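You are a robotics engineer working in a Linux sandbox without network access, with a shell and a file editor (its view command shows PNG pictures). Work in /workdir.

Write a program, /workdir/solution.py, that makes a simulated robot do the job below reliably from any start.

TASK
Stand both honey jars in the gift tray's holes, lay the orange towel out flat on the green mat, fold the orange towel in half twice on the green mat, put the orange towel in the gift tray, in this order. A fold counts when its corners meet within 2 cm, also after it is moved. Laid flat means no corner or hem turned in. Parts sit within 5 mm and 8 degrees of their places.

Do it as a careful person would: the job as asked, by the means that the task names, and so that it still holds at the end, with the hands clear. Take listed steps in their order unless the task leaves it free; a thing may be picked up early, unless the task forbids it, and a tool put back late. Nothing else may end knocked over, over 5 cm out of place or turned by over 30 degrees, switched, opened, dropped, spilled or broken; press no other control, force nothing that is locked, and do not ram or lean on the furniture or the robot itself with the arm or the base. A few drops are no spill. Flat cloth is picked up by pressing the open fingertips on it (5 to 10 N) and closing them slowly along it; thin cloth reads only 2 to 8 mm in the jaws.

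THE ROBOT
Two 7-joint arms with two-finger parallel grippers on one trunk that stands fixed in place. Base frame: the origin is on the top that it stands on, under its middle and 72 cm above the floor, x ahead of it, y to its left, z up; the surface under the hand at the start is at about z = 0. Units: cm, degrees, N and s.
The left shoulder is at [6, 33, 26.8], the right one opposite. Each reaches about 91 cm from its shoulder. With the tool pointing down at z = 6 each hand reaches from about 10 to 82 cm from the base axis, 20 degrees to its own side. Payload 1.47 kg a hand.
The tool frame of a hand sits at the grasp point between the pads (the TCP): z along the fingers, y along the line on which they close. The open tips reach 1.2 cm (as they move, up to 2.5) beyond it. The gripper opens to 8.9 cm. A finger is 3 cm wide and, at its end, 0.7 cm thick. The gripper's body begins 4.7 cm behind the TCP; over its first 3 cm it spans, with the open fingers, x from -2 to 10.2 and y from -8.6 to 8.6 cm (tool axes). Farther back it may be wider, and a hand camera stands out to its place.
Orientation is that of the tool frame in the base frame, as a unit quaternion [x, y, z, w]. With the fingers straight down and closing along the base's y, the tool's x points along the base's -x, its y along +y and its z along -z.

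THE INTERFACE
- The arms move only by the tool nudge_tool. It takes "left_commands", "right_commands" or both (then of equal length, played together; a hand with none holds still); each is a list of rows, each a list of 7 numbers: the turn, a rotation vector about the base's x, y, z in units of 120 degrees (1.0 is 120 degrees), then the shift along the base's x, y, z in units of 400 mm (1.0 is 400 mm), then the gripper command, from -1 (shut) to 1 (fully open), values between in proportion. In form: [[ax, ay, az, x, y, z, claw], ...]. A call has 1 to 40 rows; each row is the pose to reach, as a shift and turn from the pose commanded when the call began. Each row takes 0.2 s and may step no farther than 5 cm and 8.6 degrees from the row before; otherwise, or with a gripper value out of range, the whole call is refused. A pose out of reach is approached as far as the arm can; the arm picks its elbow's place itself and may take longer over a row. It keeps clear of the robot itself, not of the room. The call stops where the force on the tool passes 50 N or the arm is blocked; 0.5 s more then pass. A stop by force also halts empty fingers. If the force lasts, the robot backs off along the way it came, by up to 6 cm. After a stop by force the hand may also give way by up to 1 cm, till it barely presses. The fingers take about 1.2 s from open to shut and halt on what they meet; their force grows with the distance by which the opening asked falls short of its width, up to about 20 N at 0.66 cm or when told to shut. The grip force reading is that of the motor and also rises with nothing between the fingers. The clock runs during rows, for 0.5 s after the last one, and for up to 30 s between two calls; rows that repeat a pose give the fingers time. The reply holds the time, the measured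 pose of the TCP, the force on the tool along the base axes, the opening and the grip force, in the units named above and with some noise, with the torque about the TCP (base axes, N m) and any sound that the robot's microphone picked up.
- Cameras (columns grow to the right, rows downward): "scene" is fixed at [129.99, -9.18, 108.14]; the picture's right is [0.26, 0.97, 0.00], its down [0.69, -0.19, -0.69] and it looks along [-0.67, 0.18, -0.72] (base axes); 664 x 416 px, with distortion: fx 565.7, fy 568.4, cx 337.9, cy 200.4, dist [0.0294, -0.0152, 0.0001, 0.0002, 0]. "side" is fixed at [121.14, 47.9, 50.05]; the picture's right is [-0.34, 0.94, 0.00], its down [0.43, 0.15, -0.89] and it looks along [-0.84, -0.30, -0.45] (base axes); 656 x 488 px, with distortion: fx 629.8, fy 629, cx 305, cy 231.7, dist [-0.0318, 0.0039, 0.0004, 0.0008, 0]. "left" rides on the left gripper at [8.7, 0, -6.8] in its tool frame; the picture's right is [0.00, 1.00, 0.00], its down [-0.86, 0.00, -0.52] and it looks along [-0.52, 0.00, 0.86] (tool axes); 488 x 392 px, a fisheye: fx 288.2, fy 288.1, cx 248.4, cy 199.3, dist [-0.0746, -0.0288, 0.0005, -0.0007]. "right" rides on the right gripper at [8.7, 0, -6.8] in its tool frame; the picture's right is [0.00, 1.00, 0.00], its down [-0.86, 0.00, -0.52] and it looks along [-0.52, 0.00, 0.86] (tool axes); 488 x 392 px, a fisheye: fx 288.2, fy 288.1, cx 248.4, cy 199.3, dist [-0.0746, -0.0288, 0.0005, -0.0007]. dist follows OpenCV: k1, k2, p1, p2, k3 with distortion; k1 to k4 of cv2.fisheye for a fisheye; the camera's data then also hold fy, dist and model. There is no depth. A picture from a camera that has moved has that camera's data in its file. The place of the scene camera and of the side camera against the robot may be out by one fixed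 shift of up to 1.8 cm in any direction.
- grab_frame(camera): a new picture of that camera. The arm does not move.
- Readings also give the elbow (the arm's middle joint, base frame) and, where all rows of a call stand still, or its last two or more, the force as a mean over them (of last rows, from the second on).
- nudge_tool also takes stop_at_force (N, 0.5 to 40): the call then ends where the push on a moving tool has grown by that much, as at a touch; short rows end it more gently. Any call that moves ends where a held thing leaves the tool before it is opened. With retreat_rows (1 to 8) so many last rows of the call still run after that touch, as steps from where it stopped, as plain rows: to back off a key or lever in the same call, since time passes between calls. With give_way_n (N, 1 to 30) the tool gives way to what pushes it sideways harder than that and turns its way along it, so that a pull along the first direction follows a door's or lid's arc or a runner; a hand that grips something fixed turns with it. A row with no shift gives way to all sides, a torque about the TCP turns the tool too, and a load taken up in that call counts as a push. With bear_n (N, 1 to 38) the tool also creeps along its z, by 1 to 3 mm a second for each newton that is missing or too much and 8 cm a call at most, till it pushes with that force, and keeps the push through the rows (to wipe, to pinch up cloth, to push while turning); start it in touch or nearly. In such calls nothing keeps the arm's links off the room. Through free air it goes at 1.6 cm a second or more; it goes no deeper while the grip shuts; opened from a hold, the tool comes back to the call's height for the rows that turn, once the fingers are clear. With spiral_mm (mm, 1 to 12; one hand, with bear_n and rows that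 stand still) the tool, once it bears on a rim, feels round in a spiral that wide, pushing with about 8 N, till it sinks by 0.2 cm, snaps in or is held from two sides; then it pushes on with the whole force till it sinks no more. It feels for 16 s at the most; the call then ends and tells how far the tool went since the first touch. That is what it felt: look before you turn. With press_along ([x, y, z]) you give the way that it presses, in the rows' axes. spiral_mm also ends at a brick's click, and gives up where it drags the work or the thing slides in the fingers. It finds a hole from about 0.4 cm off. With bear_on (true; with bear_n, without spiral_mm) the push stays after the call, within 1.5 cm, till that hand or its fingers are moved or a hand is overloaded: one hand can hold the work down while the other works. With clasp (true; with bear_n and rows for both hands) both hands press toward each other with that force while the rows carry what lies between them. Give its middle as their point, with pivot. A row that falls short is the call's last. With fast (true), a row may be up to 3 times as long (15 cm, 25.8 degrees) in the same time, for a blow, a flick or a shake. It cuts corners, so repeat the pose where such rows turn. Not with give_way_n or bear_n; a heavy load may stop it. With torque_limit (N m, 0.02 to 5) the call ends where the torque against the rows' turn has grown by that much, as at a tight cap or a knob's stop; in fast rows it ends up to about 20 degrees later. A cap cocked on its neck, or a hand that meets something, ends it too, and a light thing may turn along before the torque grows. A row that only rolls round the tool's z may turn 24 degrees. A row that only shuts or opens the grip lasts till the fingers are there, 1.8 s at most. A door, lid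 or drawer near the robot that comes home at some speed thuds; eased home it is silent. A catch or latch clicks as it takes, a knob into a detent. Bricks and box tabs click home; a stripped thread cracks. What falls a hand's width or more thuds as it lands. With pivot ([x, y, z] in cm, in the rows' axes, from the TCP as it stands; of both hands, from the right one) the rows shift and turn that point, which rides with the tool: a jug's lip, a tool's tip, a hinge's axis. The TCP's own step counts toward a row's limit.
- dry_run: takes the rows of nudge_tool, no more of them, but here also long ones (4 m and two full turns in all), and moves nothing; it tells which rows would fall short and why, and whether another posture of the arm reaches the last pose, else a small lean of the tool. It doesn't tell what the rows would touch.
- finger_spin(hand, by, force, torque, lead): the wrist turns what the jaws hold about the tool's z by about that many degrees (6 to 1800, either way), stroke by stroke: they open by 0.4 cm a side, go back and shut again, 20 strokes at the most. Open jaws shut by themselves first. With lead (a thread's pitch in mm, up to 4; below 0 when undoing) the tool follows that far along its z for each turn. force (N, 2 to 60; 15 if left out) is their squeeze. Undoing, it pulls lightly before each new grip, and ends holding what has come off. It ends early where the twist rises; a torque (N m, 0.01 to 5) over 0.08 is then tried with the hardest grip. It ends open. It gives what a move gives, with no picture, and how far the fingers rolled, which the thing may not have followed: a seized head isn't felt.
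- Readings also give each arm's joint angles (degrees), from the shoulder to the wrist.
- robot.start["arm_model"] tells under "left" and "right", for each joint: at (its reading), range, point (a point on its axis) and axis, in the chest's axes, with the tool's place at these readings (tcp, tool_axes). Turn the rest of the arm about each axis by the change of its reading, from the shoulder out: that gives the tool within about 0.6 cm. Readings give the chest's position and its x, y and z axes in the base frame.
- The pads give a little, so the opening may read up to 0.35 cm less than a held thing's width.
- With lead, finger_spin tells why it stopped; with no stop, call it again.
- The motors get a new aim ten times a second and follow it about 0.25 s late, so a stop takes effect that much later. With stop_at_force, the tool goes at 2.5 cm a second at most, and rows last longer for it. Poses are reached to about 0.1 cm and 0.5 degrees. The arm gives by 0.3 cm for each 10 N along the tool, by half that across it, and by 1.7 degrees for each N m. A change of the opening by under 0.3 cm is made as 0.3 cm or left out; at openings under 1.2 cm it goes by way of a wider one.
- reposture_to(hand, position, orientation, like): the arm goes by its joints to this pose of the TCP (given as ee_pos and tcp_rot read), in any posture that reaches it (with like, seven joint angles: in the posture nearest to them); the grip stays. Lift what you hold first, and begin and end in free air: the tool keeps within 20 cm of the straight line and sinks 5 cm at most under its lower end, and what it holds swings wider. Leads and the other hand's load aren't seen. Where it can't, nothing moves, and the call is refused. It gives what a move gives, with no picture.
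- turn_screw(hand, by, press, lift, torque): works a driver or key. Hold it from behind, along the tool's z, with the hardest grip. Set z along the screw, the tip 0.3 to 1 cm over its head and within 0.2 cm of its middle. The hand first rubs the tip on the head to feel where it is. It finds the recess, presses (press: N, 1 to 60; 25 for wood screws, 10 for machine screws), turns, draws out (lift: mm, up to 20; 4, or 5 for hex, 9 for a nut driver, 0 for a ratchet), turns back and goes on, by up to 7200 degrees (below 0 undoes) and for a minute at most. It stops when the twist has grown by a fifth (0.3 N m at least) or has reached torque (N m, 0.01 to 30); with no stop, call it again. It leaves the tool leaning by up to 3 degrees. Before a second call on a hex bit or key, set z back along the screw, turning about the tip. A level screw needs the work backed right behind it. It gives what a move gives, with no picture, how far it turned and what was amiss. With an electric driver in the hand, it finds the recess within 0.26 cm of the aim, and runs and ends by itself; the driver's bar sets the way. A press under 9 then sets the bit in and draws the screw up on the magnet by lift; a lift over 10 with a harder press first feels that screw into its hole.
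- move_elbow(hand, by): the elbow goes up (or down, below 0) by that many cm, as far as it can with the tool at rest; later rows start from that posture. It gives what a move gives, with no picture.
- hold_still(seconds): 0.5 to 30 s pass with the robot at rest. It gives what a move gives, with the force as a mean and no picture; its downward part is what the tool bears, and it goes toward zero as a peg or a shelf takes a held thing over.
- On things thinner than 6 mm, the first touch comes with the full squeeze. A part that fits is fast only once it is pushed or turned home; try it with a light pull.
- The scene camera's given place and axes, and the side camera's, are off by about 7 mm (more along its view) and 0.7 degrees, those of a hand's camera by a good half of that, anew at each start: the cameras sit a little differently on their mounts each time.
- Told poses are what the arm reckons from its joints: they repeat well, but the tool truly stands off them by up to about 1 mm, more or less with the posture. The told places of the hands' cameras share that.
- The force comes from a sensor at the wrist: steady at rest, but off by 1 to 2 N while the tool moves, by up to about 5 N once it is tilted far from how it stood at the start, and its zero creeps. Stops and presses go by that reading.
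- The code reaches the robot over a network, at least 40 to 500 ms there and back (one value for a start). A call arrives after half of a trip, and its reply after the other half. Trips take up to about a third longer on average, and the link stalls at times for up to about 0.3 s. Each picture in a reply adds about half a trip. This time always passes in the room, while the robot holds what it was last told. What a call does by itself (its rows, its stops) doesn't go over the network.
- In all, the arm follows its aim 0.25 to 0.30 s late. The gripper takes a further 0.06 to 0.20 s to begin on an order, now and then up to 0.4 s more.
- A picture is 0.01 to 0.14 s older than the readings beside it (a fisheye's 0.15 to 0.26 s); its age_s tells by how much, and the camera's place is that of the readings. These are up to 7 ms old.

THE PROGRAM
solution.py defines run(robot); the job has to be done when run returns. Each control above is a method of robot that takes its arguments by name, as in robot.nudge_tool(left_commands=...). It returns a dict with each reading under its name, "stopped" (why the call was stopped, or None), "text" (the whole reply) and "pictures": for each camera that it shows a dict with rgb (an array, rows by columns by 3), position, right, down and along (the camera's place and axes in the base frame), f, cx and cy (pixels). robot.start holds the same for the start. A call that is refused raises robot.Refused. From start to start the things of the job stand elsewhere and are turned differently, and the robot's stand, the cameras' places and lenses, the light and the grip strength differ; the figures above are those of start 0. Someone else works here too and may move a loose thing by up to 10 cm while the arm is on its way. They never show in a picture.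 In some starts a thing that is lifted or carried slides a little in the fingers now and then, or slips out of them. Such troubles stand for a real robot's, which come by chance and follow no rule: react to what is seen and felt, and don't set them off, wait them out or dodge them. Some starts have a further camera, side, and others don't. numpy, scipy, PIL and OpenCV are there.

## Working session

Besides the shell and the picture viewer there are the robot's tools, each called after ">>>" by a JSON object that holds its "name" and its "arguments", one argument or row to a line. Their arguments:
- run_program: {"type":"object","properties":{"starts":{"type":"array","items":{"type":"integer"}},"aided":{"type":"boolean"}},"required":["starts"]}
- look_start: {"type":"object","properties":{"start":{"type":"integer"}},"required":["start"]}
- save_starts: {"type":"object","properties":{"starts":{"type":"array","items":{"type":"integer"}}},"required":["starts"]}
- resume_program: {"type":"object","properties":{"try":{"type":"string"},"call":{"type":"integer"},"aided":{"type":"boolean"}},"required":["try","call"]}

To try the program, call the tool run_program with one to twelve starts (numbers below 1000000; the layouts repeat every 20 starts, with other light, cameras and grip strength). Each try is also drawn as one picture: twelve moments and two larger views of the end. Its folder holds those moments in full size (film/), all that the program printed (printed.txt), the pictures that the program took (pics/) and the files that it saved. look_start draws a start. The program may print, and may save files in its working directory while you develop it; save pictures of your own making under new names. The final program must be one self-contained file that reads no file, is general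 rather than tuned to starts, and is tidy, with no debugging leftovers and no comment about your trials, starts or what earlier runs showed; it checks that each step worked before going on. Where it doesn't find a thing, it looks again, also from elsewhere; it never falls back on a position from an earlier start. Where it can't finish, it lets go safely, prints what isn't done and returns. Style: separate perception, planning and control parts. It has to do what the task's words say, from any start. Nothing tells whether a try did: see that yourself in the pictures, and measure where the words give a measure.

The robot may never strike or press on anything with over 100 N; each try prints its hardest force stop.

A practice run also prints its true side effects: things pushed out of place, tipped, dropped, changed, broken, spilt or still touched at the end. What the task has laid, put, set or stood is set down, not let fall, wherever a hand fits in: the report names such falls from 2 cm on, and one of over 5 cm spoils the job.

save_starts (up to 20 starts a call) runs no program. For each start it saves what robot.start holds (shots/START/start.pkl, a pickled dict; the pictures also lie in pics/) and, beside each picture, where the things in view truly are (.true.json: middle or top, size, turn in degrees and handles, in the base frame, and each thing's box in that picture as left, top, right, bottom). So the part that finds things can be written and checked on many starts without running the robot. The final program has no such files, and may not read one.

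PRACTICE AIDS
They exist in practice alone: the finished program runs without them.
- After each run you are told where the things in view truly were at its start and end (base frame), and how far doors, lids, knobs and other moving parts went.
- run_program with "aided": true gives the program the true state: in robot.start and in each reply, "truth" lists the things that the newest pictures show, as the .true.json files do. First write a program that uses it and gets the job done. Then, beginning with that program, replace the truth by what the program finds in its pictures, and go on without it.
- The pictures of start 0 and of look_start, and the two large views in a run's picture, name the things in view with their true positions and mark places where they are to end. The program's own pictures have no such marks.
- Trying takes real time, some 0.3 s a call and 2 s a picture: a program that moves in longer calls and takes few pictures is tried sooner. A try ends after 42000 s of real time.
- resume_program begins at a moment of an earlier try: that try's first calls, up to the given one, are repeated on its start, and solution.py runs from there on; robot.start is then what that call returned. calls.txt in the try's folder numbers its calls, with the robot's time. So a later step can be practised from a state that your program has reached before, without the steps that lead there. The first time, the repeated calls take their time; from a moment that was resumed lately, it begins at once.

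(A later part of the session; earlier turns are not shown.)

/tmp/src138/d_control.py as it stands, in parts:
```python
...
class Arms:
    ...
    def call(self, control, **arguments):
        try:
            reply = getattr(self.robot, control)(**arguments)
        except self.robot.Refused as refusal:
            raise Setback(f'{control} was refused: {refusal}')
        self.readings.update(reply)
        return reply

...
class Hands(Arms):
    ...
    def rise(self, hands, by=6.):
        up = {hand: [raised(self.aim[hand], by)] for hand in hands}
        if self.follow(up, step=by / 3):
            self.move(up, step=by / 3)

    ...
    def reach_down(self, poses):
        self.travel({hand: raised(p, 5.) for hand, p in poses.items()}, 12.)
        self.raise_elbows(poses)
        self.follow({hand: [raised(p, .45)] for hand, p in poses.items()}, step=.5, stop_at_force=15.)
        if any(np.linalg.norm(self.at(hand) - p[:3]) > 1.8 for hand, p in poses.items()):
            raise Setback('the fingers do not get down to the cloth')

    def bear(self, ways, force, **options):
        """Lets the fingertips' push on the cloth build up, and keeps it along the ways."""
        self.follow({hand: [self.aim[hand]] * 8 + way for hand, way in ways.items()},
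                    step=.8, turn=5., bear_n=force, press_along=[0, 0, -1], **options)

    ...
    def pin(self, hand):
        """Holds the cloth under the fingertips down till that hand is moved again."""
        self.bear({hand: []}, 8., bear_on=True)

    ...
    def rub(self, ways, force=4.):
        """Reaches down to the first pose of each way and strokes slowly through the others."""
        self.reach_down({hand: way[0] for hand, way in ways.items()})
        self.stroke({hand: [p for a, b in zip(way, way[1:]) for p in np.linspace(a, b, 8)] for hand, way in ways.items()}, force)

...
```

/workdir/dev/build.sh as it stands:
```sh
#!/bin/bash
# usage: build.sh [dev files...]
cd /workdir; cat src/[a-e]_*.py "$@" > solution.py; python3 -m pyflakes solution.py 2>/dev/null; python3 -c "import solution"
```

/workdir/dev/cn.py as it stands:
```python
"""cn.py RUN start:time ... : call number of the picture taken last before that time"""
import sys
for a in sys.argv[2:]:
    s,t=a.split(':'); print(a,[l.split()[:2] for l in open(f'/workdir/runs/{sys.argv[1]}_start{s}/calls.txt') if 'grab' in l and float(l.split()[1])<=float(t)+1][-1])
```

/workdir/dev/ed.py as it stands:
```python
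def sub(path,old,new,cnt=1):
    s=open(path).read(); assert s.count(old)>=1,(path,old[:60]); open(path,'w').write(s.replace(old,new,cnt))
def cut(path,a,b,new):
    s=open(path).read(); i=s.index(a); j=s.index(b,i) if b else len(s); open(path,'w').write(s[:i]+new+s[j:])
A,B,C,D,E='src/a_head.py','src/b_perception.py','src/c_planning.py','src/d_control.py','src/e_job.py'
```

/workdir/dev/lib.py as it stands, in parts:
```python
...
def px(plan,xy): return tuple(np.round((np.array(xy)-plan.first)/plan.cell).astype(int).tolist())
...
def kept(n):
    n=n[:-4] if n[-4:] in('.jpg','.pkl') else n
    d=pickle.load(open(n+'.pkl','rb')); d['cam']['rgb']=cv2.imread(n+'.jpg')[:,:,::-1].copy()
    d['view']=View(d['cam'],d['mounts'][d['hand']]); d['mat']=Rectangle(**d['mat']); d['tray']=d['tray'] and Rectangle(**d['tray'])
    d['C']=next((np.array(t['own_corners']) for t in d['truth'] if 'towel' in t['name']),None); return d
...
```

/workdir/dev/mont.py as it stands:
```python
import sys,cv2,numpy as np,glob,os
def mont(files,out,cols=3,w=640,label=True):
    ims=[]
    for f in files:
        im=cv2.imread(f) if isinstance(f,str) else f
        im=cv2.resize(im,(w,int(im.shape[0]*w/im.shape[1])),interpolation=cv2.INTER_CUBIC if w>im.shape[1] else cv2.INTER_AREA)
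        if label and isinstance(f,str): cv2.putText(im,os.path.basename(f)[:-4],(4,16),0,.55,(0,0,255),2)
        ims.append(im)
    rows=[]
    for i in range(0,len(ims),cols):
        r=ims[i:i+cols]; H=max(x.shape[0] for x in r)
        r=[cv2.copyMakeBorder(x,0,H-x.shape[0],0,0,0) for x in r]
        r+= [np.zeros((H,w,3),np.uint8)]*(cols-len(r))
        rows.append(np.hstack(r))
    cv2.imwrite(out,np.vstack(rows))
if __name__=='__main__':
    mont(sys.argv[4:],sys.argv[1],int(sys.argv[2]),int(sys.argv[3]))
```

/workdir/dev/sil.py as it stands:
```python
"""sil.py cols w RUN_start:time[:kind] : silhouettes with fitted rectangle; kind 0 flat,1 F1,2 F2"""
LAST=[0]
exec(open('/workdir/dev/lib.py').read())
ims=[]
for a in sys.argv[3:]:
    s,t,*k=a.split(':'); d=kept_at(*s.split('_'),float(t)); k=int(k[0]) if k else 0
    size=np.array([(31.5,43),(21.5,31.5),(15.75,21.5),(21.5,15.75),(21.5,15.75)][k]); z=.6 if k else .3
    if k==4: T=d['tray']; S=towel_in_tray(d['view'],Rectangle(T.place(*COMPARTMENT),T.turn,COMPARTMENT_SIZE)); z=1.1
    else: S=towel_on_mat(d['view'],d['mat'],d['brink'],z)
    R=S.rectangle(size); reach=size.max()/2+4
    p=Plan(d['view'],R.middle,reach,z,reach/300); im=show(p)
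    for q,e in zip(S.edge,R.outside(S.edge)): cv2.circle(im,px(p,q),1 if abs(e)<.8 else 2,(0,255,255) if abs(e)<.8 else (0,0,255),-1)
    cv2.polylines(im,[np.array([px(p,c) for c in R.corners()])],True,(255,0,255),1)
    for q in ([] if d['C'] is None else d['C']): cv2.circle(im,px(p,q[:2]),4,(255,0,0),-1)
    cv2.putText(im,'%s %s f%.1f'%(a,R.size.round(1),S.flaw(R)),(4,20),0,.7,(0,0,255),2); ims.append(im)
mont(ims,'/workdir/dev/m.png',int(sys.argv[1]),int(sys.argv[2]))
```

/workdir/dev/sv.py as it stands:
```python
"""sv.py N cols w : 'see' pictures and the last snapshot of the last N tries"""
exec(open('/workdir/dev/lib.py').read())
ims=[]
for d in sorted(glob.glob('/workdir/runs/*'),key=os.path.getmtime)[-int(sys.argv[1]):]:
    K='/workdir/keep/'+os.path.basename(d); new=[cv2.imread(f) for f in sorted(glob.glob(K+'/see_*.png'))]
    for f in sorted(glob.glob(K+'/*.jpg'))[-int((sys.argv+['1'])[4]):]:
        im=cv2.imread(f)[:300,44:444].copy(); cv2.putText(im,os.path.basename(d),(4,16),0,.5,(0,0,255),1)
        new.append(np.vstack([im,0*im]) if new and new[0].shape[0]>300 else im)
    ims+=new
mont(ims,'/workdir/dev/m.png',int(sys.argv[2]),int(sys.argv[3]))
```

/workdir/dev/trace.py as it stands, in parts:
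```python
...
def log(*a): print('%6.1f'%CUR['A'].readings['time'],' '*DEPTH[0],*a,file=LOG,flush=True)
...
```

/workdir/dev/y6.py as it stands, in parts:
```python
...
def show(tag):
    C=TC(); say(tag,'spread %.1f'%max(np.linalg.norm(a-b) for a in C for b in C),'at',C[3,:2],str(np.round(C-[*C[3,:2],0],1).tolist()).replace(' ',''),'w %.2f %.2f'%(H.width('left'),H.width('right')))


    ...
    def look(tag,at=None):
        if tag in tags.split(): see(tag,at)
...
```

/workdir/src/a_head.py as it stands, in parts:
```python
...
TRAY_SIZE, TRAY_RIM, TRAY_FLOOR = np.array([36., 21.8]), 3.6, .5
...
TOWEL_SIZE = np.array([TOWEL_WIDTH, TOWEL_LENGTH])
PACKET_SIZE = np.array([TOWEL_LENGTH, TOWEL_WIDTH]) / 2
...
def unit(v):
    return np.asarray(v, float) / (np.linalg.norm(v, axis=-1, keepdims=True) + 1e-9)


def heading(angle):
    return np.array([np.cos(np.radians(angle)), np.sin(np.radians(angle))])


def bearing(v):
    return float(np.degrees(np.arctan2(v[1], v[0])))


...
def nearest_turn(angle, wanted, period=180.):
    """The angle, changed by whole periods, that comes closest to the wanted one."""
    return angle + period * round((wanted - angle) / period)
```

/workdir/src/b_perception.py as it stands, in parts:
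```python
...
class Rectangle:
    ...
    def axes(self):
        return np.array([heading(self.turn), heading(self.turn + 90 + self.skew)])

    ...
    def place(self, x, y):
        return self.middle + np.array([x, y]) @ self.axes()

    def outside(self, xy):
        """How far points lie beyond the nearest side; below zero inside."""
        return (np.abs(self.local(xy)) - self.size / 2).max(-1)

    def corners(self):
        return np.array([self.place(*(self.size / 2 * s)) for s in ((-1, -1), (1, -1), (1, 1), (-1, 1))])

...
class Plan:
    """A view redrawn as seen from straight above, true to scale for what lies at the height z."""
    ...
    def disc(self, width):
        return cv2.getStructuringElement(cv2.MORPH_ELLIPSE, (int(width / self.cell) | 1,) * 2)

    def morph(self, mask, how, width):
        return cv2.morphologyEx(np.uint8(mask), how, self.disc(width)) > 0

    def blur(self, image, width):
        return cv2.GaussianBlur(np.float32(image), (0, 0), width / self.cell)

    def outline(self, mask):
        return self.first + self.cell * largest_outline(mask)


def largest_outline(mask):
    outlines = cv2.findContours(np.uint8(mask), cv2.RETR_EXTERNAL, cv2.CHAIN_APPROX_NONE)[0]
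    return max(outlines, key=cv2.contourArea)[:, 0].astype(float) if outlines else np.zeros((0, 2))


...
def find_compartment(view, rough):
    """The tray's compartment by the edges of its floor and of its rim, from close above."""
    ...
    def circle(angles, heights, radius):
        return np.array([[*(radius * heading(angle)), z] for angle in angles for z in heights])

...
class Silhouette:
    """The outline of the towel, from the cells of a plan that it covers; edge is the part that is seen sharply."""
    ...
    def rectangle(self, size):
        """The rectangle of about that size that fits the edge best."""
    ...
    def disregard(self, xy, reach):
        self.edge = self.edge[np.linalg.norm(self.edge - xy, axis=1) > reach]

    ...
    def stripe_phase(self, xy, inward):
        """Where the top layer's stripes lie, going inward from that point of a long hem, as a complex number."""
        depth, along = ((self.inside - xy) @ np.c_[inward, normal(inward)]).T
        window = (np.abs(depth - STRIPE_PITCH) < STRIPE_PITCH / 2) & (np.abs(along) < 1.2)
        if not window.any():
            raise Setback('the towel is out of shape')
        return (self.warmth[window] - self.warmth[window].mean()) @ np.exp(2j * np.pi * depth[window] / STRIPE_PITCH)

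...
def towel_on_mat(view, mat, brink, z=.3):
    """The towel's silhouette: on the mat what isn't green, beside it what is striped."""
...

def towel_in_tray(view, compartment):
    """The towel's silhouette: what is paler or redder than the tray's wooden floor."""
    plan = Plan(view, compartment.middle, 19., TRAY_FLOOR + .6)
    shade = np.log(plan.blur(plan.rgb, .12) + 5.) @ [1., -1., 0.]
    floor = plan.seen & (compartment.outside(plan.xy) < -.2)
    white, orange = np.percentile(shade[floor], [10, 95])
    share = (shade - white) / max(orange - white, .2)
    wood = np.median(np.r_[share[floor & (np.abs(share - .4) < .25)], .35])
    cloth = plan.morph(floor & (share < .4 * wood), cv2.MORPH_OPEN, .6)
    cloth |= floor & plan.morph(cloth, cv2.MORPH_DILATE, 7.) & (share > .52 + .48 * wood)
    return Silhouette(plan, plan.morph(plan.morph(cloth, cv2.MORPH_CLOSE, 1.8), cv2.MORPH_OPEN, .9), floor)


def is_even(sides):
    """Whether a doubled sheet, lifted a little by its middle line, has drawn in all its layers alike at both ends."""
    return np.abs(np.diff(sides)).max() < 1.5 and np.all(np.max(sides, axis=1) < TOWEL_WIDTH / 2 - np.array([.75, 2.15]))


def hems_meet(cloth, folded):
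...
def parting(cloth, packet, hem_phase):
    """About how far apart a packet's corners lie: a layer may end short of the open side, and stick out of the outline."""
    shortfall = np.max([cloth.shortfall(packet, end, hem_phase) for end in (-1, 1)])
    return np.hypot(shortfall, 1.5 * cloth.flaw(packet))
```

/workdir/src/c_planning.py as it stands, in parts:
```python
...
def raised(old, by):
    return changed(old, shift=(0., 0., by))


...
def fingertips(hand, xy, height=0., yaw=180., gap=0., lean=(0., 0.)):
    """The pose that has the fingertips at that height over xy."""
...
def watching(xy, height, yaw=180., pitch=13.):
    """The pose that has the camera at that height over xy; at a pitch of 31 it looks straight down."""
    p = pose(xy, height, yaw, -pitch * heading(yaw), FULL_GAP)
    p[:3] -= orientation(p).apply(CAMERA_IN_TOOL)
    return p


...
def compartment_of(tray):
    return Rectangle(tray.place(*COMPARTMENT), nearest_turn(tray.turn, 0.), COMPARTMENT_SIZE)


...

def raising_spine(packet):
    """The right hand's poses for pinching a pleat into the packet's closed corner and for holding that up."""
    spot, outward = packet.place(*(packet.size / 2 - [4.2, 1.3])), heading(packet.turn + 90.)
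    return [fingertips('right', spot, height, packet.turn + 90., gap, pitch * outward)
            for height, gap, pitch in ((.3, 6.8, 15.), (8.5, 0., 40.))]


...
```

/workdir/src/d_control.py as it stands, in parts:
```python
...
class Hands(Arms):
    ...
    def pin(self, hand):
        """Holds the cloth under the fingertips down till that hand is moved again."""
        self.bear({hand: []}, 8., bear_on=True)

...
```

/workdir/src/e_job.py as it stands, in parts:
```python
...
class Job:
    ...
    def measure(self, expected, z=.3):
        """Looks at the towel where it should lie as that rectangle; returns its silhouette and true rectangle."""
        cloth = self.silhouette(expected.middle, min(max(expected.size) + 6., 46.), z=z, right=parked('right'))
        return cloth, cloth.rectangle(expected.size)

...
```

View /workdir/dev/m.png

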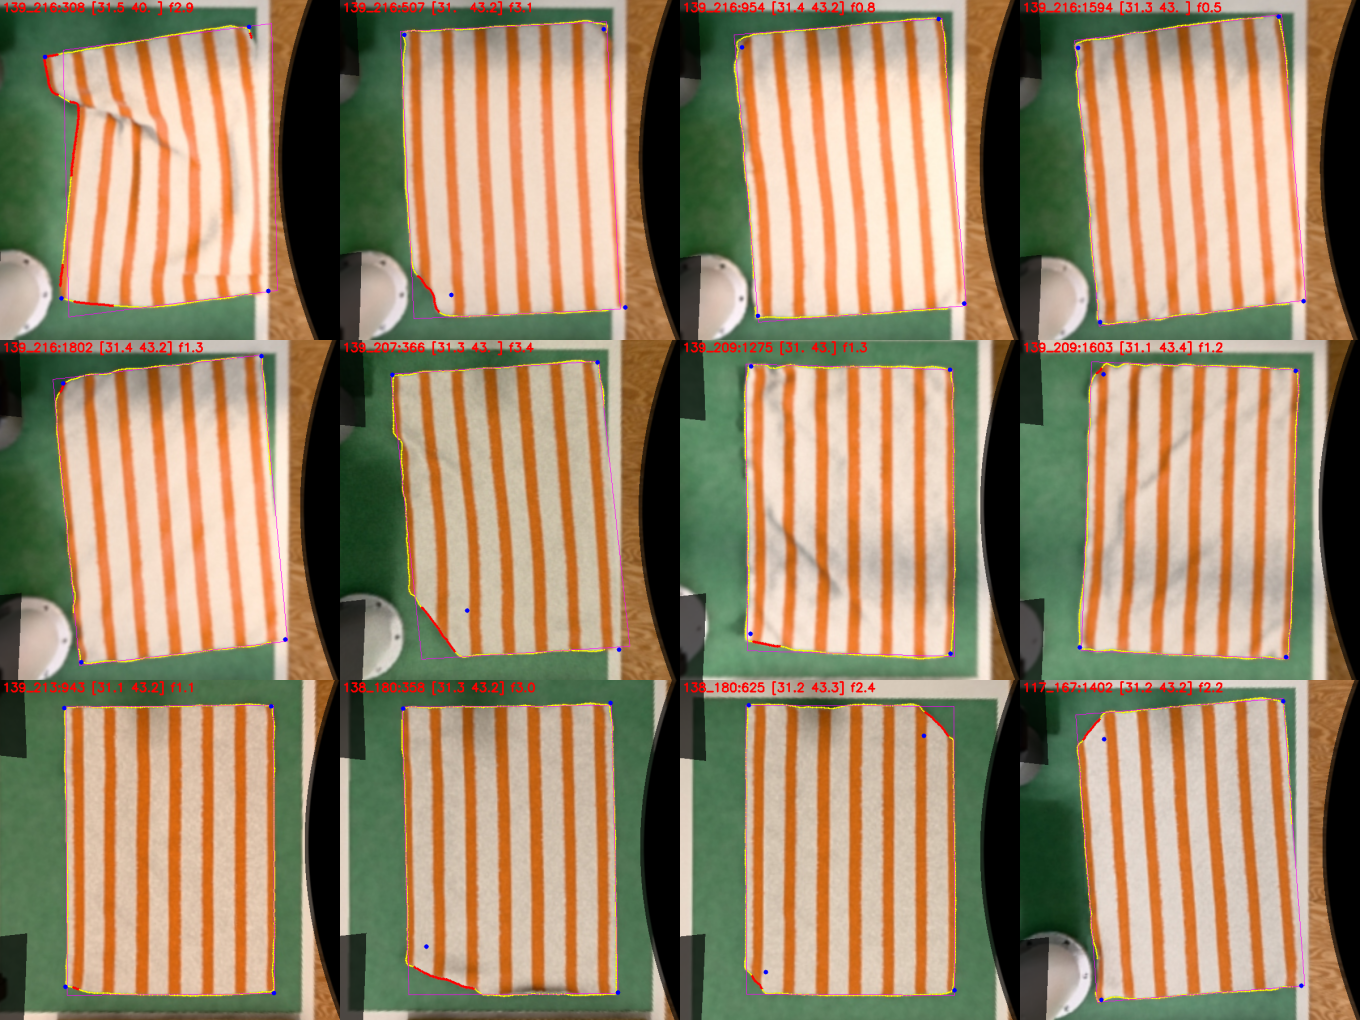

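```bash
cd /workdir && cat dev/y6.py dev/q.py dev/last.sh; python3 dev/cn.py 139 207:746; cat dev/pe.py
```

```text
# ---- resume harness: each queue entry is a python snippet
def say(*a): log('>',*a)
def restore(name):
    import glob
    d=pickle.load(open(sorted(glob.glob(f'/workdir/keep/{name}/*.pkl'))[-1],'rb'))
    J.mounts,J.mat,J.tray,J.brink=d['mounts'],Rectangle(**d['mat']),Rectangle(**d['tray']),d['brink']
def _run(robot):
    Q=json.load(open('/workdir/dev/queue.json')); P=Q.pop(0); json.dump(Q,open('/workdir/dev/queue.json','w'))
    J=globals()['J']=Job(robot); H=globals()['H']=J.hands; H.call('hold_still',seconds=.5)
    try: exec(P,globals())
    except Setback as e: say('!!',e)
def TC(): return np.array(tw()['own_corners'])
def show(tag):
    C=TC(); say(tag,'spread %.1f'%max(np.linalg.norm(a-b) for a in C for b in C),'at',C[3,:2],str(np.round(C-[*C[3,:2],0],1).tolist()).replace(' ',''),'w %.2f %.2f'%(H.width('left'),H.width('right')))


def crop(cam,at,half):
    r=H.call('grab_frame',camera=cam)['pictures'][cam]; P=np.array(at,float)-r['position']; d=P@r['along']
    u=int(r['cx']+r['f']*(P@r['right'])/d); v=int(r['cy']+r['f']*(P@r['down'])/d); w=int(2*half*r['f']/d)
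    return cv2.resize(cv2.getRectSubPix(r['rgb'][:,:,::-1].copy(),(w,w*3//4),(u,v)),(400,300),interpolation=cv2.INTER_CUBIC)
def see(tag,at=None,half=17.,cams=('scene','side')):
    at=[*(H.tips('left')[:2]-[0,5]),3.] if at is None else at; show(tag)
    ims=[]
    for c in cams:
        try: ims.append(crop(c,at,half))
        except Setback: pass
    im=np.vstack(ims); cv2.putText(im,tag,(4,18),0,.6,(0,0,255),2); cv2.imwrite('%s/see_%06.1f.png'%(KEEP,H.readings['time']),im)
def begin(run='117'):
    global P,CP
    restore('%s_start%d'%(run,S)); CP=compartment_of(J.tray); C=TC()[:,:2].mean(0)
    P=J.measure(Rectangle(C+PACKET_SIZE/2,0.,PACKET_SIZE),.6)[1]; show('begin')
def result(): v,cp=J.look_into_tray(); c=towel_in_tray(v,cp); R=c.rectangle(PACKET_SIZE); show('result %s flaw %.1f'%(fmt(R),c.flaw(R))); return R
def watch_pack(tags='',way_in=None):
    def look(tag,at=None):
        if tag in tags.split(): see(tag,at)
    pleat,held_up=raising_spine(P); at=[*P.middle,3.]
    H.pinch({'right':pleat},6.,1.8); H.carry({'right':[held_up]},step=2.); look('up',at)
    way=clamping_spine(P,H.tips('right'))
    H.travel({'left':changed(way[0],shift=(0.,9.,8.))}); H.move({'left':way},step=2.5)
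    H.carry({'left':[changed(way[-1],gap=gap) for gap in (3.,1.5,0.,0.)]}); look('clamp',at)
    along,outward=P.axes()
    H.move({'right':[changed(held_up,shift=(*2.*along,-1.))]}); H.set_gap(['right'],4.)
    H.move({'right':[changed(H.aim['right'],shift=(*(x*along+y*outward),z)) for x,y,z in ((2.,-4.,5.),(2.,-20.,12.))]}); look('released',at)
    W=(way_in or over_the_rim)(H.tips('left')[:2],CP); part=[]
    for k,p in enumerate(W):
        part.append(p)
        if 'way%d'%k in tags or k==len(W)-1: H.move({'left':part},step=2.); part=[]; look('way%d'%k)
    H.let_go(['left'],3.); result()
def shape(lifts=((8.5,40.),)):
    pleat,held_up=raising_spine(P); H.pinch({'right':pleat},6.,1.8); T=H.tips('right'); o=P.axes()[1]
    for z,pitch in lifts:
        H.carry({'right':[fingertips('right',T[:2],z,P.turn+90.,0.,pitch*o)]},step=2.); show('up'); say('tips',H.tips('right'))
        for w in (watching(T[:2]+[-8,8],30.,180.,31.),watching(T[:2]+[-5,20],11.,270.,-24.)):
            H.move({'left':[watching(T[:2]+[-5,24],28.,225.,0.),w]}); H.snapshot('left')
def flat():
    C=TC()[:,:2]; cloth,R=J.measure(Rectangle(C.mean(0),0.,np.array([31.5,43.])))
    J.hem_phase=sum(cloth.stripe_phase(R.place(-R.size[0]/2,y),R.axes()[0]) for y in (-8.,0.,8.))
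    say('flat',fmt(R),'flaw %.1f open %.2f top %.1f'%(cloth.flaw(R),tw()['lies_open'],tw()['top_z']),'diag %.1f %.1f'%(np.linalg.norm(C[0]-C[2]),np.linalg.norm(C[1]-C[3]))); return R
def unshear(R,by,force=4.):
    a,b=R.place(-12,17),R.place(12,-17); d=unit(b-a); yaw=nearest_turn(bearing(d)+90,180.)
    H.reach_down({'left':fingertips('left',a,0.,yaw),'right':fingertips('right',b,0.,yaw)})
    H.follow({h:[H.aim[h]]*3+[changed(H.aim[h],shift=(*(k*d*by/2),0.))]*2 for h,k in zip(HANDS,(-1,1))},step=.3,bear_n=force,press_along=[0,0,-1])
    C=TC(); say('pulled diag %.1f %.1f'%(np.linalg.norm(C[0]-C[2]),np.linalg.norm(C[1]-C[3])),H.readings['left_wrist_force'],H.readings['right_wrist_force'])
    H.rise(HANDS)
def inward(R,tag): say(tag,*['(%4.1f %4.1f z%3.1f)'%(*(R.size/2-np.abs(R.local(t[:2]))),t[2]) for t in TC()[ORDER]])
def order():
    global ORDER; C=TC(); ORDER=[np.argmax((C-C.mean(0))[:,:2]@s) for s in ((-1,1),(-1,-1),(1,-1),(1,1))]
def reverse(R,side,gaps=(2.6,4.4,3.2,4.8),root=4.8,force=6.):
    hand=HANDS[side<0]; tip=R.place(R.size[0]/2,side*R.size[1]/2); u=-unit(np.array([1,side])@R.axes()); yaw=nearest_turn(bearing(u)+90.,180.)
    W=[raised(fingertips(hand,tip+(root-g/2)*u,.2,yaw,g),.45) for g in gaps]
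    H.reach_down({hand:raised(W[0],-.45)})
    H.follow({hand:[W[0]]*2+[p for a,b in zip(W,W[1:]) for p in np.linspace(a,b,6)]},bear_n=force,press_along=[0,0,-1]); H.rise([hand]); inward(R,'reversed %d'%side)

def F1():
    C=TC()[:,:2]; return J.measure(Rectangle(C.mean(0)-[10.7,0],0.,np.array([21.5,31.5])),.6)[1]
def forces(): return [np.round(H.readings[h+'_wrist_force'],1) for h in HANDS]
def beartest(R):
    G=both_hands(R.middle,R.size[0]-3.2,0.,R.turn,180.+R.turn,gap=5.); H.reach_down(G); say('down',hs(),forces())
    for n in (1,1,3,6):
        t=H.readings['time']; H.follow({h:[H.aim[h]]*n for h in HANDS},bear_n=11.,press_along=[0,0,-1]); say(n,'%.2f'%(H.readings['time']-t),[round(H.at(h)[2],2) for h in HANDS],forces())
    say(H.readings['text'][:900].replace('\n',' / '))
def pinch2(R,gap=5.,force=11.,dwell=8,inset=1.6,to=1.3,rows=7,off=0.,finish=True):
    order(); P=TC()[ORDER]; w=lambda C:np.array([C[0,1]-C[1,1],C[3,1]-C[2,1]])
    C=TC(); top=sorted(([0,1],[2,3]),key=lambda l:-C[l,2].sum()); W=lambda:np.array([np.ptp(TC()[l,1]) for l in top]); W0=W()
    H.reach_down(both_hands(R.middle+[0,off],R.size[0]-2*inset,0.,R.turn,180.+R.turn,gap=gap))
    H.follow({h:[H.aim[h]]*dwell+[changed(H.aim[h],gap=g) for g in np.linspace(gap,to,rows)] for h in HANDS},bear_n=force,press_along=[0,0,-1]); g=W0-W()
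    H.set_gap(HANDS,0.); H.rise(HANDS,2.); g2=W0-W(); H.rise(HANDS,3.)
    say('gap %.1f F%d dwell %d inset %.1f off %.1f:'%(gap,force,dwell,inset,off),'w %.2f %.2f'%(H.width('left'),H.width('right')),g,g2,W0-W())
    if finish and min(W0-W())>6.2:
        size=np.array([R.size[1]/2,R.size[0]]); crease=np.array([min(J.brink-4.,56.)-size[0],max(J.mat.corners()[:,1].min()+size[1]/2+2.5,0.)])
        H.carry(in_turn(*combing(R,H.span(),J.brink,crease,35)),step=2.2); show('laid')
    H.put_back(HANDS)
def wings(tag):
    K=np.array(tw()['corners'])-H.tips('left'); say(tag,'wings',*[k for k in sorted(K,key=lambda k:-k[1])[:2]],'top',tw()['top_z'])
def rim_way(tilts=(14,12,13,16,16,14,9),xs=(.3,)*6,yaw=185.5):
    def way(held,cp):
        pts=[(held+[1.,3.],5.,40.)]+[(cp.place(x,y),h,r) for x,(y,h,r) in zip(xs,((-19.6,5,35),(-13.6,9,38),(-7.6,10,45),(-2.6,8,45),(1.8,5,40),(4.2,1.8,27)))]
        return [fingertips('left',xy,h,cp.turn+yaw,lean=np.array([t,-r])@cp.axes()) for (xy,h,r),t in zip(pts,tilts)]
    return way
def try_pack(way=None,stops=()):
    J.take_spine(P); wings('clamped'); W=(way or over_the_rim)(H.tips('left')[:2],CP); first=0
    for k in (*stops,len(W)-1):
        H.move({'left':W[first:k+1]},step=2.); first=k+1; wings('way%d'%k)
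    H.let_go(['left'],3.); result(); say(tw()['corners'],tw()['top_z'],tw()['centre'],CP.middle)
def way2(rows,yaw=185.5):
    def way(held,cp):
        return [fingertips('left',held+[1.,3.],5.,cp.turn+yaw,lean=np.array([14,-40])@cp.axes())]+[fingertips('left',cp.place(x,y),h,cp.turn+yaw,lean=np.array([t,-r])@cp.axes()) for x,y,h,t,r in rows]
    return way
def way3(first,rows,yaw=183.):
    def way(held,cp):
        return [fingertips('left',xy,h,cp.turn+yaw,lean=np.array([t,-r])@cp.axes()) for xy,h,t,r in [(held+r[:2],*r[2:]) for r in first]+[(cp.place(*r[:2]),*r[2:]) for r in rows]]
    return way
def seq(R,tries):
    for k,(gap,force,inset,off,*more) in enumerate(tries):
        if k: R=J.smooth_middle(R)
        G=both_hands(R.middle+[0,off],R.size[0]-2*inset,0.,R.turn,180.+R.turn+(more or [0])[0],gap=gap)
        try: H.pinch(G,force); H.rise(HANDS,3.)
        except Setback as e: say(e)
        sd=[towel_on_mat(View(H.snapshot(h),J.mounts[h]),J.mat,J.brink).sides(R,e) for h,e in zip(HANDS,(-1,1))]
        say((gap,force,inset,off,*more),'w %.2f %.2f'%(H.width('left'),H.width('right')),*sd); H.put_back(HANDS)
def unjam(R,roll=25.):
    G=both_hands(R.middle,R.size[0]-3.2,0.,R.turn,180.+R.turn,gap=5.6); H.pinch(G,11.); w=lambda t:say(t,'w %.2f %.2f'%(H.width('left'),H.width('right'))); w('pinched')
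    if roll:
        a=H.aim['right'].copy(); T=H.tips('right')
        for r in (roll,-roll): H.follow({'right':[fingertips('right',T[:2],1.,a[3],0.,np.array([0.,r]))]*2}); w('rolled')
        H.follow({'right':[a]})
    H.rise(HANDS,3.); w('up'); say(*[towel_on_mat(View(H.snapshot(h),J.mounts[h]),J.mat,J.brink).sides(R,e) for h,e in zip(HANDS,(-1,1))]); show('up')
    size=np.array([R.size[1]/2,R.size[0]]); crease=np.array([min(J.brink-4.,56.)-size[0],max(J.mat.corners()[:,1].min()+size[1]/2+2.5,0.)])
    H.carry(in_turn(*combing(R,H.span(),J.brink,crease,35)),step=2.2); show('laid'); H.put_back(HANDS); show('free')
import sys,json; json.dump(sys.argv[1:],open('/workdir/dev/queue.json','w'))
#!/bin/bash
cd /workdir; for d in $(ls -dtr runs/* | tail -$1); do echo $d; grep '>' $d/log.txt | grep -v begin| cut -c11-${2:-130}; done; python3 dev/sv.py $1 4 350; date
207:746 ['256', '746.1']
"""pe.py RUN.. : measured features of packets against the truth"""
exec(open('/workdir/dev/lib.py').read())
for run in sys.argv[1:]:
  for f in sorted(glob.glob(f'/workdir/runs/{run}_start*/data.jsonl')):
    o=None; done=set(); L=[l.split() for l in open(f.replace('data.jsonl','log.txt')) if 'shortfall' in l]
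    for r in map(json.loads,open(f)):
        C=np.array(r['C'])
        if r['tag']=='spread': o=[np.argmax((C-C.mean(0))[:,:2]@s) for s in ((-1,1),(-1,-1),(1,-1),(1,1))]
        if r['tag']!='rect' or np.prod(r['size'])>500 or o is None or r['pic'] in done: continue
        sf=[w[2:4] for w in L if abs(float(w[0])-r['t'])<.2]
        if not sf: continue
        done.add(r['pic']); d=kept(r['pic']); v=d['view']; intray=d['tray'].outside(C[0,:2])<0
        if intray:
            cl=towel_in_tray(v,find_compartment(v,compartment_of(d['tray']))); cl.disregard(cl.rectangle(PACKET_SIZE).corners()[2],9.)
        else: cl=towel_on_mat(v,d['mat'],d['brink'],.6)
        R=cl.rectangle(PACKET_SIZE); x,y=R.local(cl.edge).T; k=np.abs(y+R.size[1]/2-2.5)<1.5
        c=R.local(C[o,:2]); D=max(np.linalg.norm(a-b) for a in C for b in C)
        print(f.split('start')[1][:3],'%4d'%r['t'],'T' if intray else 'M','D %.1f'%D,'dx %.1f (12: %4.1f 34: %4.1f) dy %.1f dz %.1f'%(np.ptp(c[:,0]),c[1,0]-c[0,0],c[2,0]-c[3,0],np.ptp(c[:,1]),np.ptp(C[:,2])),'len %.1f'%np.ptp(x[k]),'fl %.1f'%cl.flaw(R),'sk %4.1f'%R.skew,*sf[0],'|',*sf[1])
```

```bash
cd /workdir && cat > /tmp/e.py <<'E'
exec(open('dev/ed.py').read())
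sub(B,"""    return Silhouette(plan, plan.morph(plan.morph(cloth, cv2.MORPH_CLOSE, 1.8), cv2.MORPH_OPEN, .9), floor)""",
"""    for gap, sliver in ((.7, .7), (1.8, .9)):
        cloth = plan.morph(plan.morph(cloth, cv2.MORPH_CLOSE, gap), cv2.MORPH_OPEN, sliver)
    return Silhouette(plan, cloth, floor)""")
sub(D,"self.bear({hand: []}, 8., bear_on=True)","self.bear({hand: []}, 6., bear_on=True)")
open(B,'a').write('''

def corner_height(view, cloth, packet):
    """How high the packet's open corner stands, by how much of the mat behind it is hidden in a low view."""
    sight = packet.corners()[0] - view.origin[:2]
    hidden = ((cloth.edge - view.origin[:2]) @ unit(sight)).max()
    return view.origin[2] * (1 - (np.linalg.norm(sight) - .5) / hidden)
''')
sub(C,"def raising_spine(",'''def peering(packet):
    """The pose from which a camera looks low across the packet at its open corner."""
    return watching(packet.corners()[0] + 20. * heading(packet.turn + 45.), 10.5, packet.turn + 225., -20.)


def raising_spine(''')
open('dev/y6.py','a').write('''
def peer(tag=''):
    global P
    P=J.measure(P,.6)[1]; v=J.look('left',peering(P)); show('%s height %.2f'%(tag,corner_height(v,towel_on_mat(v,J.mat,J.brink,0.),P)))
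def unb(root,gaps,force=6.,z=.5,ang=45.):
    u=heading(P.turn+ang); tip=P.corners()[0]; yaw=nearest_turn(bearing(u)+90.,150.)
    H.rub({'left':[fingertips('left',tip+(root-g/2)*u,z,yaw,g) for g in gaps]},force); show('unb %s %s'%(root,gaps))
def dwell(sec,force=6.):
    u=heading(P.turn+45); tip=P.corners()[0]; G=[fingertips('left',tip+k*u,.5,135.) for k in (4.,1.)]
    H.reach_down({'left':G[0]}); H.bear({'left':[raised(G[1],.45)]},3.); H.pin('left'); show('pinned'); H.call('hold_still',seconds=sec); H.rise(['left']); show('dwelt')
''')
E
python3 /tmp/e.py; dev/build.sh dev/trace.py dev/y6.py; python3 dev/sil.py 4 330 139_213:578:4 139_213:622:4 138_198:689:4 139_209:772:4;  python3 dev/q.py "begin('139');peer();dwell(25.);peer();unb(4.8,(2.1,4.4,3.4,4.8));peer()"
```

```text
(no output)
```

View /workdir/dev/m.png

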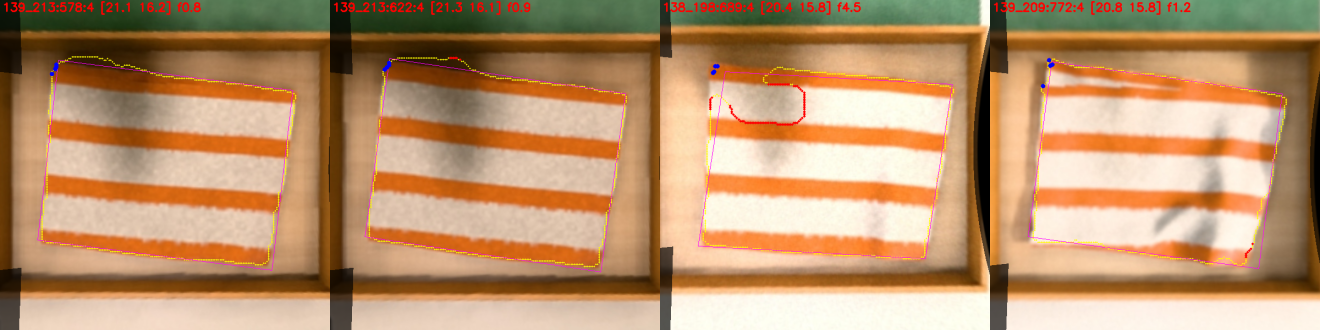

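```bash
cd /workdir && cat > /tmp/e.py <<'E'
exec(open('dev/ed.py').read())
cut(B,"def towel_in_tray(","def is_even",'''def towel_in_tray(view, compartment):
    """The towel's silhouette: what is paler or redder than the tray's wooden floor, and what lies between stripes."""
    plan = Plan(view, compartment.middle, 19., TRAY_FLOOR + .6)
    shade = np.log(plan.blur(plan.rgb, .12) + 5.) @ [1., -1., 0.]
    floor = plan.seen & (compartment.outside(plan.xy) < -.2)
    white, orange = np.percentile(shade[floor], [10, 95])
    share = floor * (shade - white) / max(orange - white, .2)
    wood = np.median(np.r_[share[np.abs(share - .4) < .25], .35])
    pale = plan.morph(floor & (share < .4 * wood), cv2.MORPH_OPEN, .6)
    reddest = np.maximum(cv2.dilate(share, plan.disc(3.)), .9)
    stripes = plan.morph(pale, cv2.MORPH_DILATE, 12.) & (share > (.52 + .48 * wood) * reddest)
    cloth = pale | stripes | plan.morph(plan.morph(stripes, cv2.MORPH_OPEN, .7), cv2.MORPH_CLOSE, 9.)
    for gap, sliver in ((.7, .7), (1.8, .9)):
        cloth = plan.morph(plan.morph(cloth, cv2.MORPH_CLOSE, gap), cv2.MORPH_OPEN, sliver)
    return Silhouette(plan, cloth, floor)


''')
E
python3 /tmp/e.py; cat > dev/tt.py <<'E'
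"""tt.py RUN.. : tray silhouettes now, parting against truth"""
exec(open('/workdir/dev/lib.py').read())
ims=[];out=[]
for run in sys.argv[1:]:
  for f in sorted(glob.glob(f'/workdir/runs/{run}_start*/data.jsonl')):
    done=set(); s=f.split('start')[1][:3]; lastflat=None
    for r in map(json.loads,open(f)):
        if r['tag']!='rect' or r['pic'] in done: continue
        done.add(r['pic'])
        if np.prod(r['size'])>1000: lastflat=r['pic'] if abs(r['R'][4]-43)<1 and abs(r['R'][3]-31.5)<1 else lastflat; hem=None; first=True; continue
        if r['R'][1]<33: continue
        if hem is None:
            d=kept(lastflat); cl=towel_on_mat(d['view'],d['mat'],d['brink']); R=cl.rectangle(TOWEL_SIZE); hem=sum(cl.stripe_phase(R.place(-R.size[0]/2,y),R.axes()[0]) for y in (-8.,0.,8.))
        d=kept(r['pic']); v=d['view']; cp=find_compartment(v,compartment_of(d['tray'])); cl=towel_in_tray(v,cp); full=cl.edge.copy(); cl.disregard(cl.rectangle(PACKET_SIZE).corners()[2],9.); R=cl.rectangle(PACKET_SIZE)
        C=np.array(r['C'] or np.zeros((1,3))); D=max(np.linalg.norm(a-b) for a in C for b in C); D2=max(np.linalg.norm((a-b)[:2]) for a in C for b in C); P=parting(cl,R,hem)
        out.append('%s:%d P%.1f xy%.1f D%.1f'%(s,r['t'],P,D2,D))
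        if first or abs(P-D2)>.7:
            first=False; p=Plan(v,cp.middle,14.,1.1,.1); im=show(p)[30:-30].copy()
            for q in full: cv2.circle(im,tuple(np.array(px(p,q))-[0,30]),1,(255,0,0),-1)
            cv2.putText(im,out[-1],(2,115),0,.55,(0,0,0),2); ims.append(im)
print(' | '.join(out)); mont(ims,'/workdir/dev/m.png',8,200)
E
python3 dev/tt.py 114 117 138 139
```

```text
140:690 P1.8 xy1.5 D1.5 | 140:716 P0.9 xy0.7 D1.1 | 143:616 P1.5 xy1.2 D1.7 | 143:643 P1.2 xy0.9 D1.4 | 143:669 P1.0 xy0.7 D1.2 | 144:632 P1.5 xy0.5 D0.7 | 144:656 P1.1 xy0.5 D0.7 | 146:1171 P1.9 xy1.6 D1.8 | 146:1197 P1.1 xy1.1 D1.3 | 150:688 P1.1 xy0.9 D1.1 | 150:713 P0.6 xy0.4 D1.0 | 151:613 P1.0 xy0.9 D0.9 | 151:637 P0.8 xy0.8 D1.0 | 154:592 P1.3 xy0.8 D1.0 | 154:618 P1.2 xy0.7 D0.9 | 158:635 P4.6 xy0.7 D0.7 | 158:660 P7.0 xy0.3 D1.3 | 158:684 P4.1 xy0.3 D1.2 | 160:610 P1.1 xy0.9 D1.1 | 160:634 P1.0 xy0.6 D0.9 | 162:2038 P1.2 xy0.8 D1.3 | 162:2067 P0.9 xy0.7 D1.1 | 165:704 P1.5 xy1.5 D1.5 | 165:734 P1.2 xy1.4 D1.4 | 167:643 P1.9 xy0.5 D0.9 | 167:666 P1.8 xy0.6 D0.9 | 167:688 P1.8 xy0.8 D1.0 | 168:622 P1.0 xy0.9 D0.9 | 169:1198 P1.2 xy0.8 D1.2 | 169:1222 P1.1 xy0.7 D0.9 | 169:1246 P1.0 xy0.5 D1.0 | 172:917 P1.6 xy1.9 D2.2 | 172:944 P1.0 xy1.3 D1.6 | 173:2006 P0.8 xy1.0 D1.5 | 175:1849 P1.4 xy1.6 D2.0 | 175:1874 P1.3 xy1.7 D2.0 | 176:778 P1.2 xy1.1 D1.3 | 176:802 P0.8 xy0.8 D1.1 | 177:597 P0.7 xy0.9 D1.9 | 179:1109 P1.6 xy1.1 D1.8 | 179:1133 P1.2 xy0.8 D1.7 | 179:1157 P1.2 xy0.7 D1.8 | 179:1990 P1.7 xy1.2 D1.3 | 186:637 P1.1 xy1.0 D1.1 | 190:778 P1.2 xy0.8 D1.4 | 190:800 P1.1 xy0.9 D1.4 | 194:657 P1.5 xy1.1 D1.3 | 194:685 P1.2 xy0.8 D1.0 | 194:713 P1.0 xy0.6 D0.9 | 196:629 P0.9 xy0.9 D1.1 | 196:653 P0.9 xy0.9 D1.1 | 196:676 P1.2 xy0.8 D1.2 | 197:627 P1.5 xy1.1 D1.4 | 197:653 P0.8 xy0.6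 D1.2 | 198:689 P1.0 xy0.7 D1.4 | 198:719 P0.9 xy0.6 D1.3 | 200:637 P0.8 xy0.6 D1.2 | 201:611 P0.8 xy0.8 D1.3 | 202:949 P1.3 xy1.1 D1.2 | 202:984 P1.2 xy1.2 D1.3 | 205:597 P1.6 xy1.5 D1.5 | 205:624 P1.3 xy1.3 D1.4 | 207:810 P1.0 xy1.5 D2.6 | 209:722 P2.7 xy2.8 D2.8 | 209:747 P2.3 xy2.6 D2.6 | 209:772 P2.2 xy2.4 D2.4 | 209:2189 P3.7 xy1.4 D2.1 | 209:2214 P0.7 xy1.0 D1.7 | 211:876 P1.1 xy0.9 D1.3 | 213:578 P1.5 xy0.9 D1.0 | 213:600 P2.0 xy0.8 D0.9 | 213:622 P1.7 xy0.7 D0.8 | 214:603 P1.0 xy0.7 D1.1 | 217:663 P0.9 xy0.9 D0.9 | 219:559 P0.8 xy0.6 D0.9
```

View /workdir/dev/m.png

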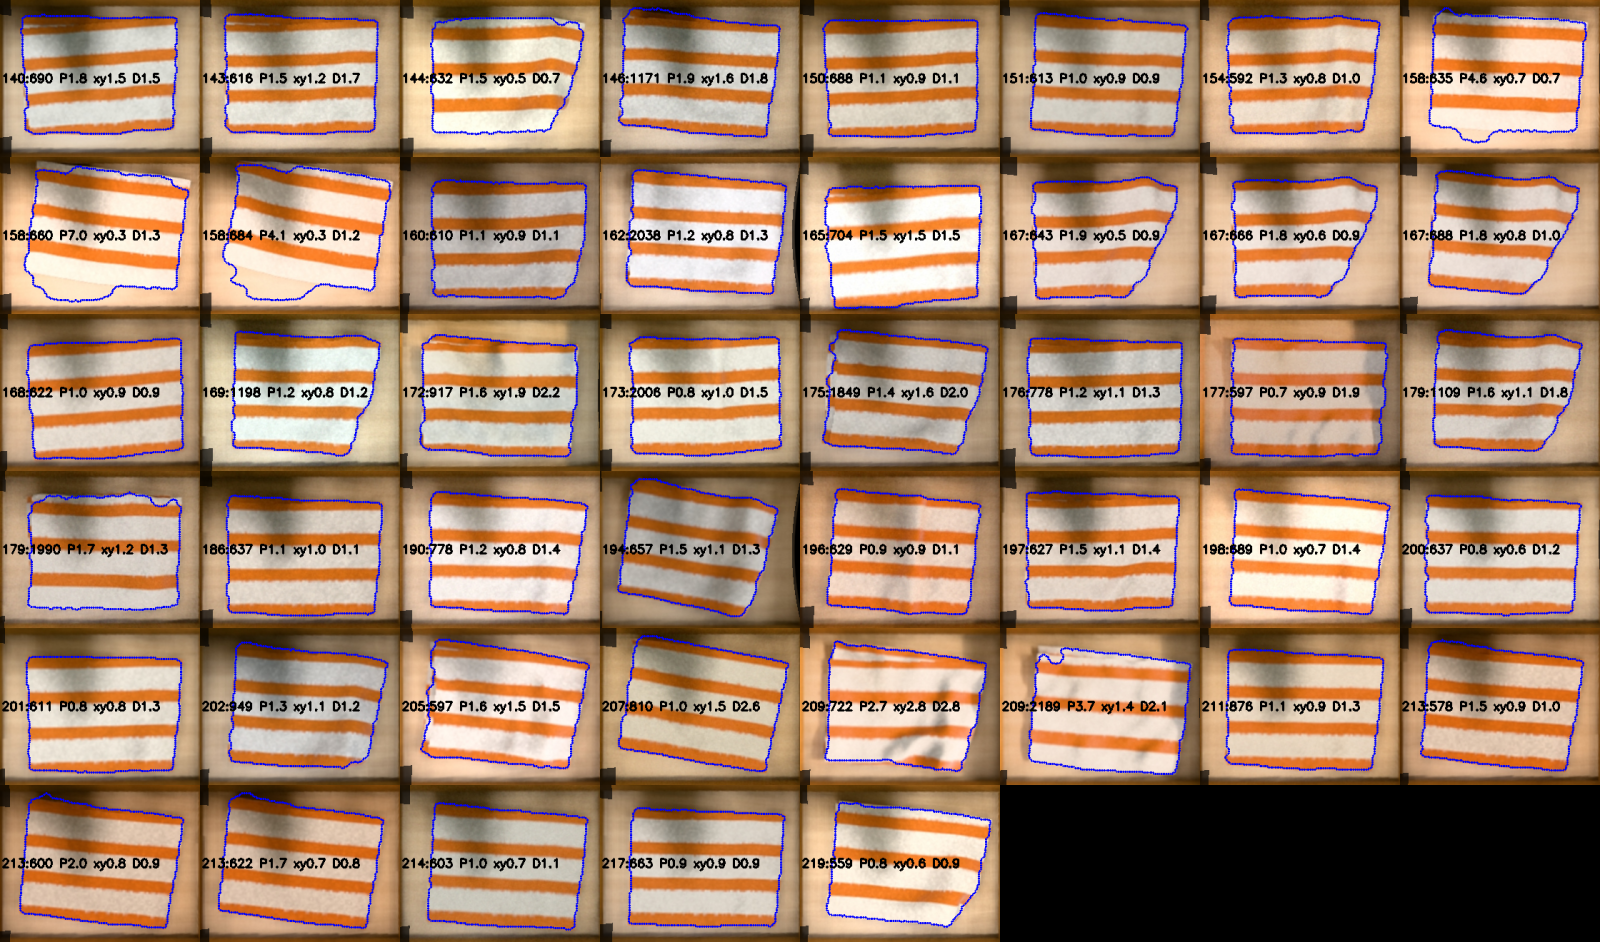

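```bash
cd /workdir && cp src/b_perception.py /tmp/b_before_ws.py; cat > /tmp/e.py <<'E'
exec(open('dev/ed.py').read())
sub(B,"""    for gap, sliver in ((.7, .7), (1.8, .9)):
        cloth = plan.morph(plan.morph(cloth, cv2.MORPH_CLOSE, gap), cv2.MORPH_OPEN, sliver)
    return Silhouette(plan, cloth, floor)""","""    cloth = plan.morph(plan.morph(cloth, cv2.MORPH_CLOSE, 1.8), cv2.MORPH_OPEN, .9)
    beyond = Silhouette(plan, cloth, floor).rectangle(PACKET_SIZE).outside(plan.xy)
    return Silhouette(plan, plan.flood(cloth & (beyond < .1), ~cloth & (beyond > .1)), floor)""")
sub(B,"""    def outline(self, mask):
        return self.first + self.cell * largest_outline(mask)
""",'''    def flood(self, inside, outside):
        """Grows the cells that are surely inside and surely outside a thing till they meet at its edge."""
        return cv2.watershed(np.uint8(self.blur(self.rgb, .12)), np.int32(2 * inside + outside)) == 2
''')
E
grep -n "\.outline(" src/*.py; python3 /tmp/e.py; python3 dev/tt.py 114 117 138 139
```

```text
140:690 P1.5 xy1.5 D1.5 | 140:716 P0.7 xy0.7 D1.1 | 143:616 P1.3 xy1.2 D1.7 | 143:643 P0.9 xy0.9 D1.4 | 143:669 P0.5 xy0.7 D1.2 | 144:632 P0.9 xy0.5 D0.7 | 144:656 P0.8 xy0.5 D0.7 | 146:1171 P1.3 xy1.6 D1.8 | 146:1197 P0.8 xy1.1 D1.3 | 150:688 P0.9 xy0.9 D1.1 | 150:713 P0.6 xy0.4 D1.0 | 151:613 P0.8 xy0.9 D0.9 | 151:637 P0.7 xy0.8 D1.0 | 154:592 P1.2 xy0.8 D1.0 | 154:618 P1.0 xy0.7 D0.9 | 158:635 P0.6 xy0.7 D0.7 | 158:660 P6.3 xy0.3 D1.3 | 158:684 P3.6 xy0.3 D1.2 | 160:610 P1.0 xy0.9 D1.1 | 160:634 P0.8 xy0.6 D0.9 | 162:2038 P1.0 xy0.8 D1.3 | 162:2067 P0.8 xy0.7 D1.1 | 165:704 P1.2 xy1.5 D1.5 | 165:734 P0.9 xy1.4 D1.4 | 167:643 P1.4 xy0.5 D0.9 | 167:666 P1.4 xy0.6 D0.9 | 167:688 P1.5 xy0.8 D1.0 | 168:622 P0.8 xy0.9 D0.9 | 169:1198 P1.1 xy0.8 D1.2 | 169:1222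 P0.9 xy0.7 D0.9 | 169:1246 P0.8 xy0.5 D1.0 | 172:917 P1.3 xy1.9 D2.2 | 172:944 P0.8 xy1.3 D1.6 | 173:2006 P0.7 xy1.0 D1.5 | 175:1849 P0.5 xy1.6 D2.0 | 175:1874 P0.6 xy1.7 D2.0 | 176:778 P1.0 xy1.1 D1.3 | 176:802 P0.7 xy0.8 D1.1 | 177:597 P0.6 xy0.9 D1.9 | 179:1109 P1.4 xy1.1 D1.8 | 179:1133 P1.3 xy0.8 D1.7 | 179:1157 P0.9 xy0.7 D1.8 | 179:1990 P0.5 xy1.2 D1.3 | 186:637 P0.9 xy1.0 D1.1 | 190:778 P1.0 xy0.8 D1.4 | 190:800 P0.9 xy0.9 D1.4 | 194:657 P1.2 xy1.1 D1.3 | 194:685 P0.9 xy0.8 D1.0 | 194:713 P1.0 xy0.6 D0.9 | 196:629 P0.7 xy0.9 D1.1 | 196:653 P0.8 xy0.9 D1.1 | 196:676 P1.0 xy0.8 D1.2 | 197:627 P1.3 xy1.1 D1.4 | 197:653 P0.7 xy0.6 D1.2 | 198:689 P0.8 xy0.7 D1.4 | 198:719 P0.7 xy0.6 D1.3 | 200:637 P0.7 xy0.6 D1.2 | 201:611 P0.8 xy0.8 D1.3 | 202:949 P1.0 xy1.1 D1.2 | 202:984 P0.8 xy1.2 D1.3 | 205:597 P1.4 xy1.5 D1.5 | 205:624 P1.0 xy1.3 D1.4 | 207:810 P0.7 xy1.5 D2.6 | 209:722 P2.3 xy2.8 D2.8 | 209:747 P2.1 xy2.6 D2.6 | 209:772 P2.0 xy2.4 D2.4 | 209:2189 P1.2 xy1.4 D2.1 | 209:2214 P0.6 xy1.0 D1.7 | 211:876 P0.9 xy0.9 D1.3 | 213:578 P2.3 xy0.9 D1.0 | 213:600 P1.2 xy0.8 D0.9 | 213:622 P1.0 xy0.7 D0.8 | 214:603 P0.7 xy0.7 D1.1 | 217:663 P0.7 xy0.9 D0.9 | 219:559 P0.5 xy0.6 D0.9
```

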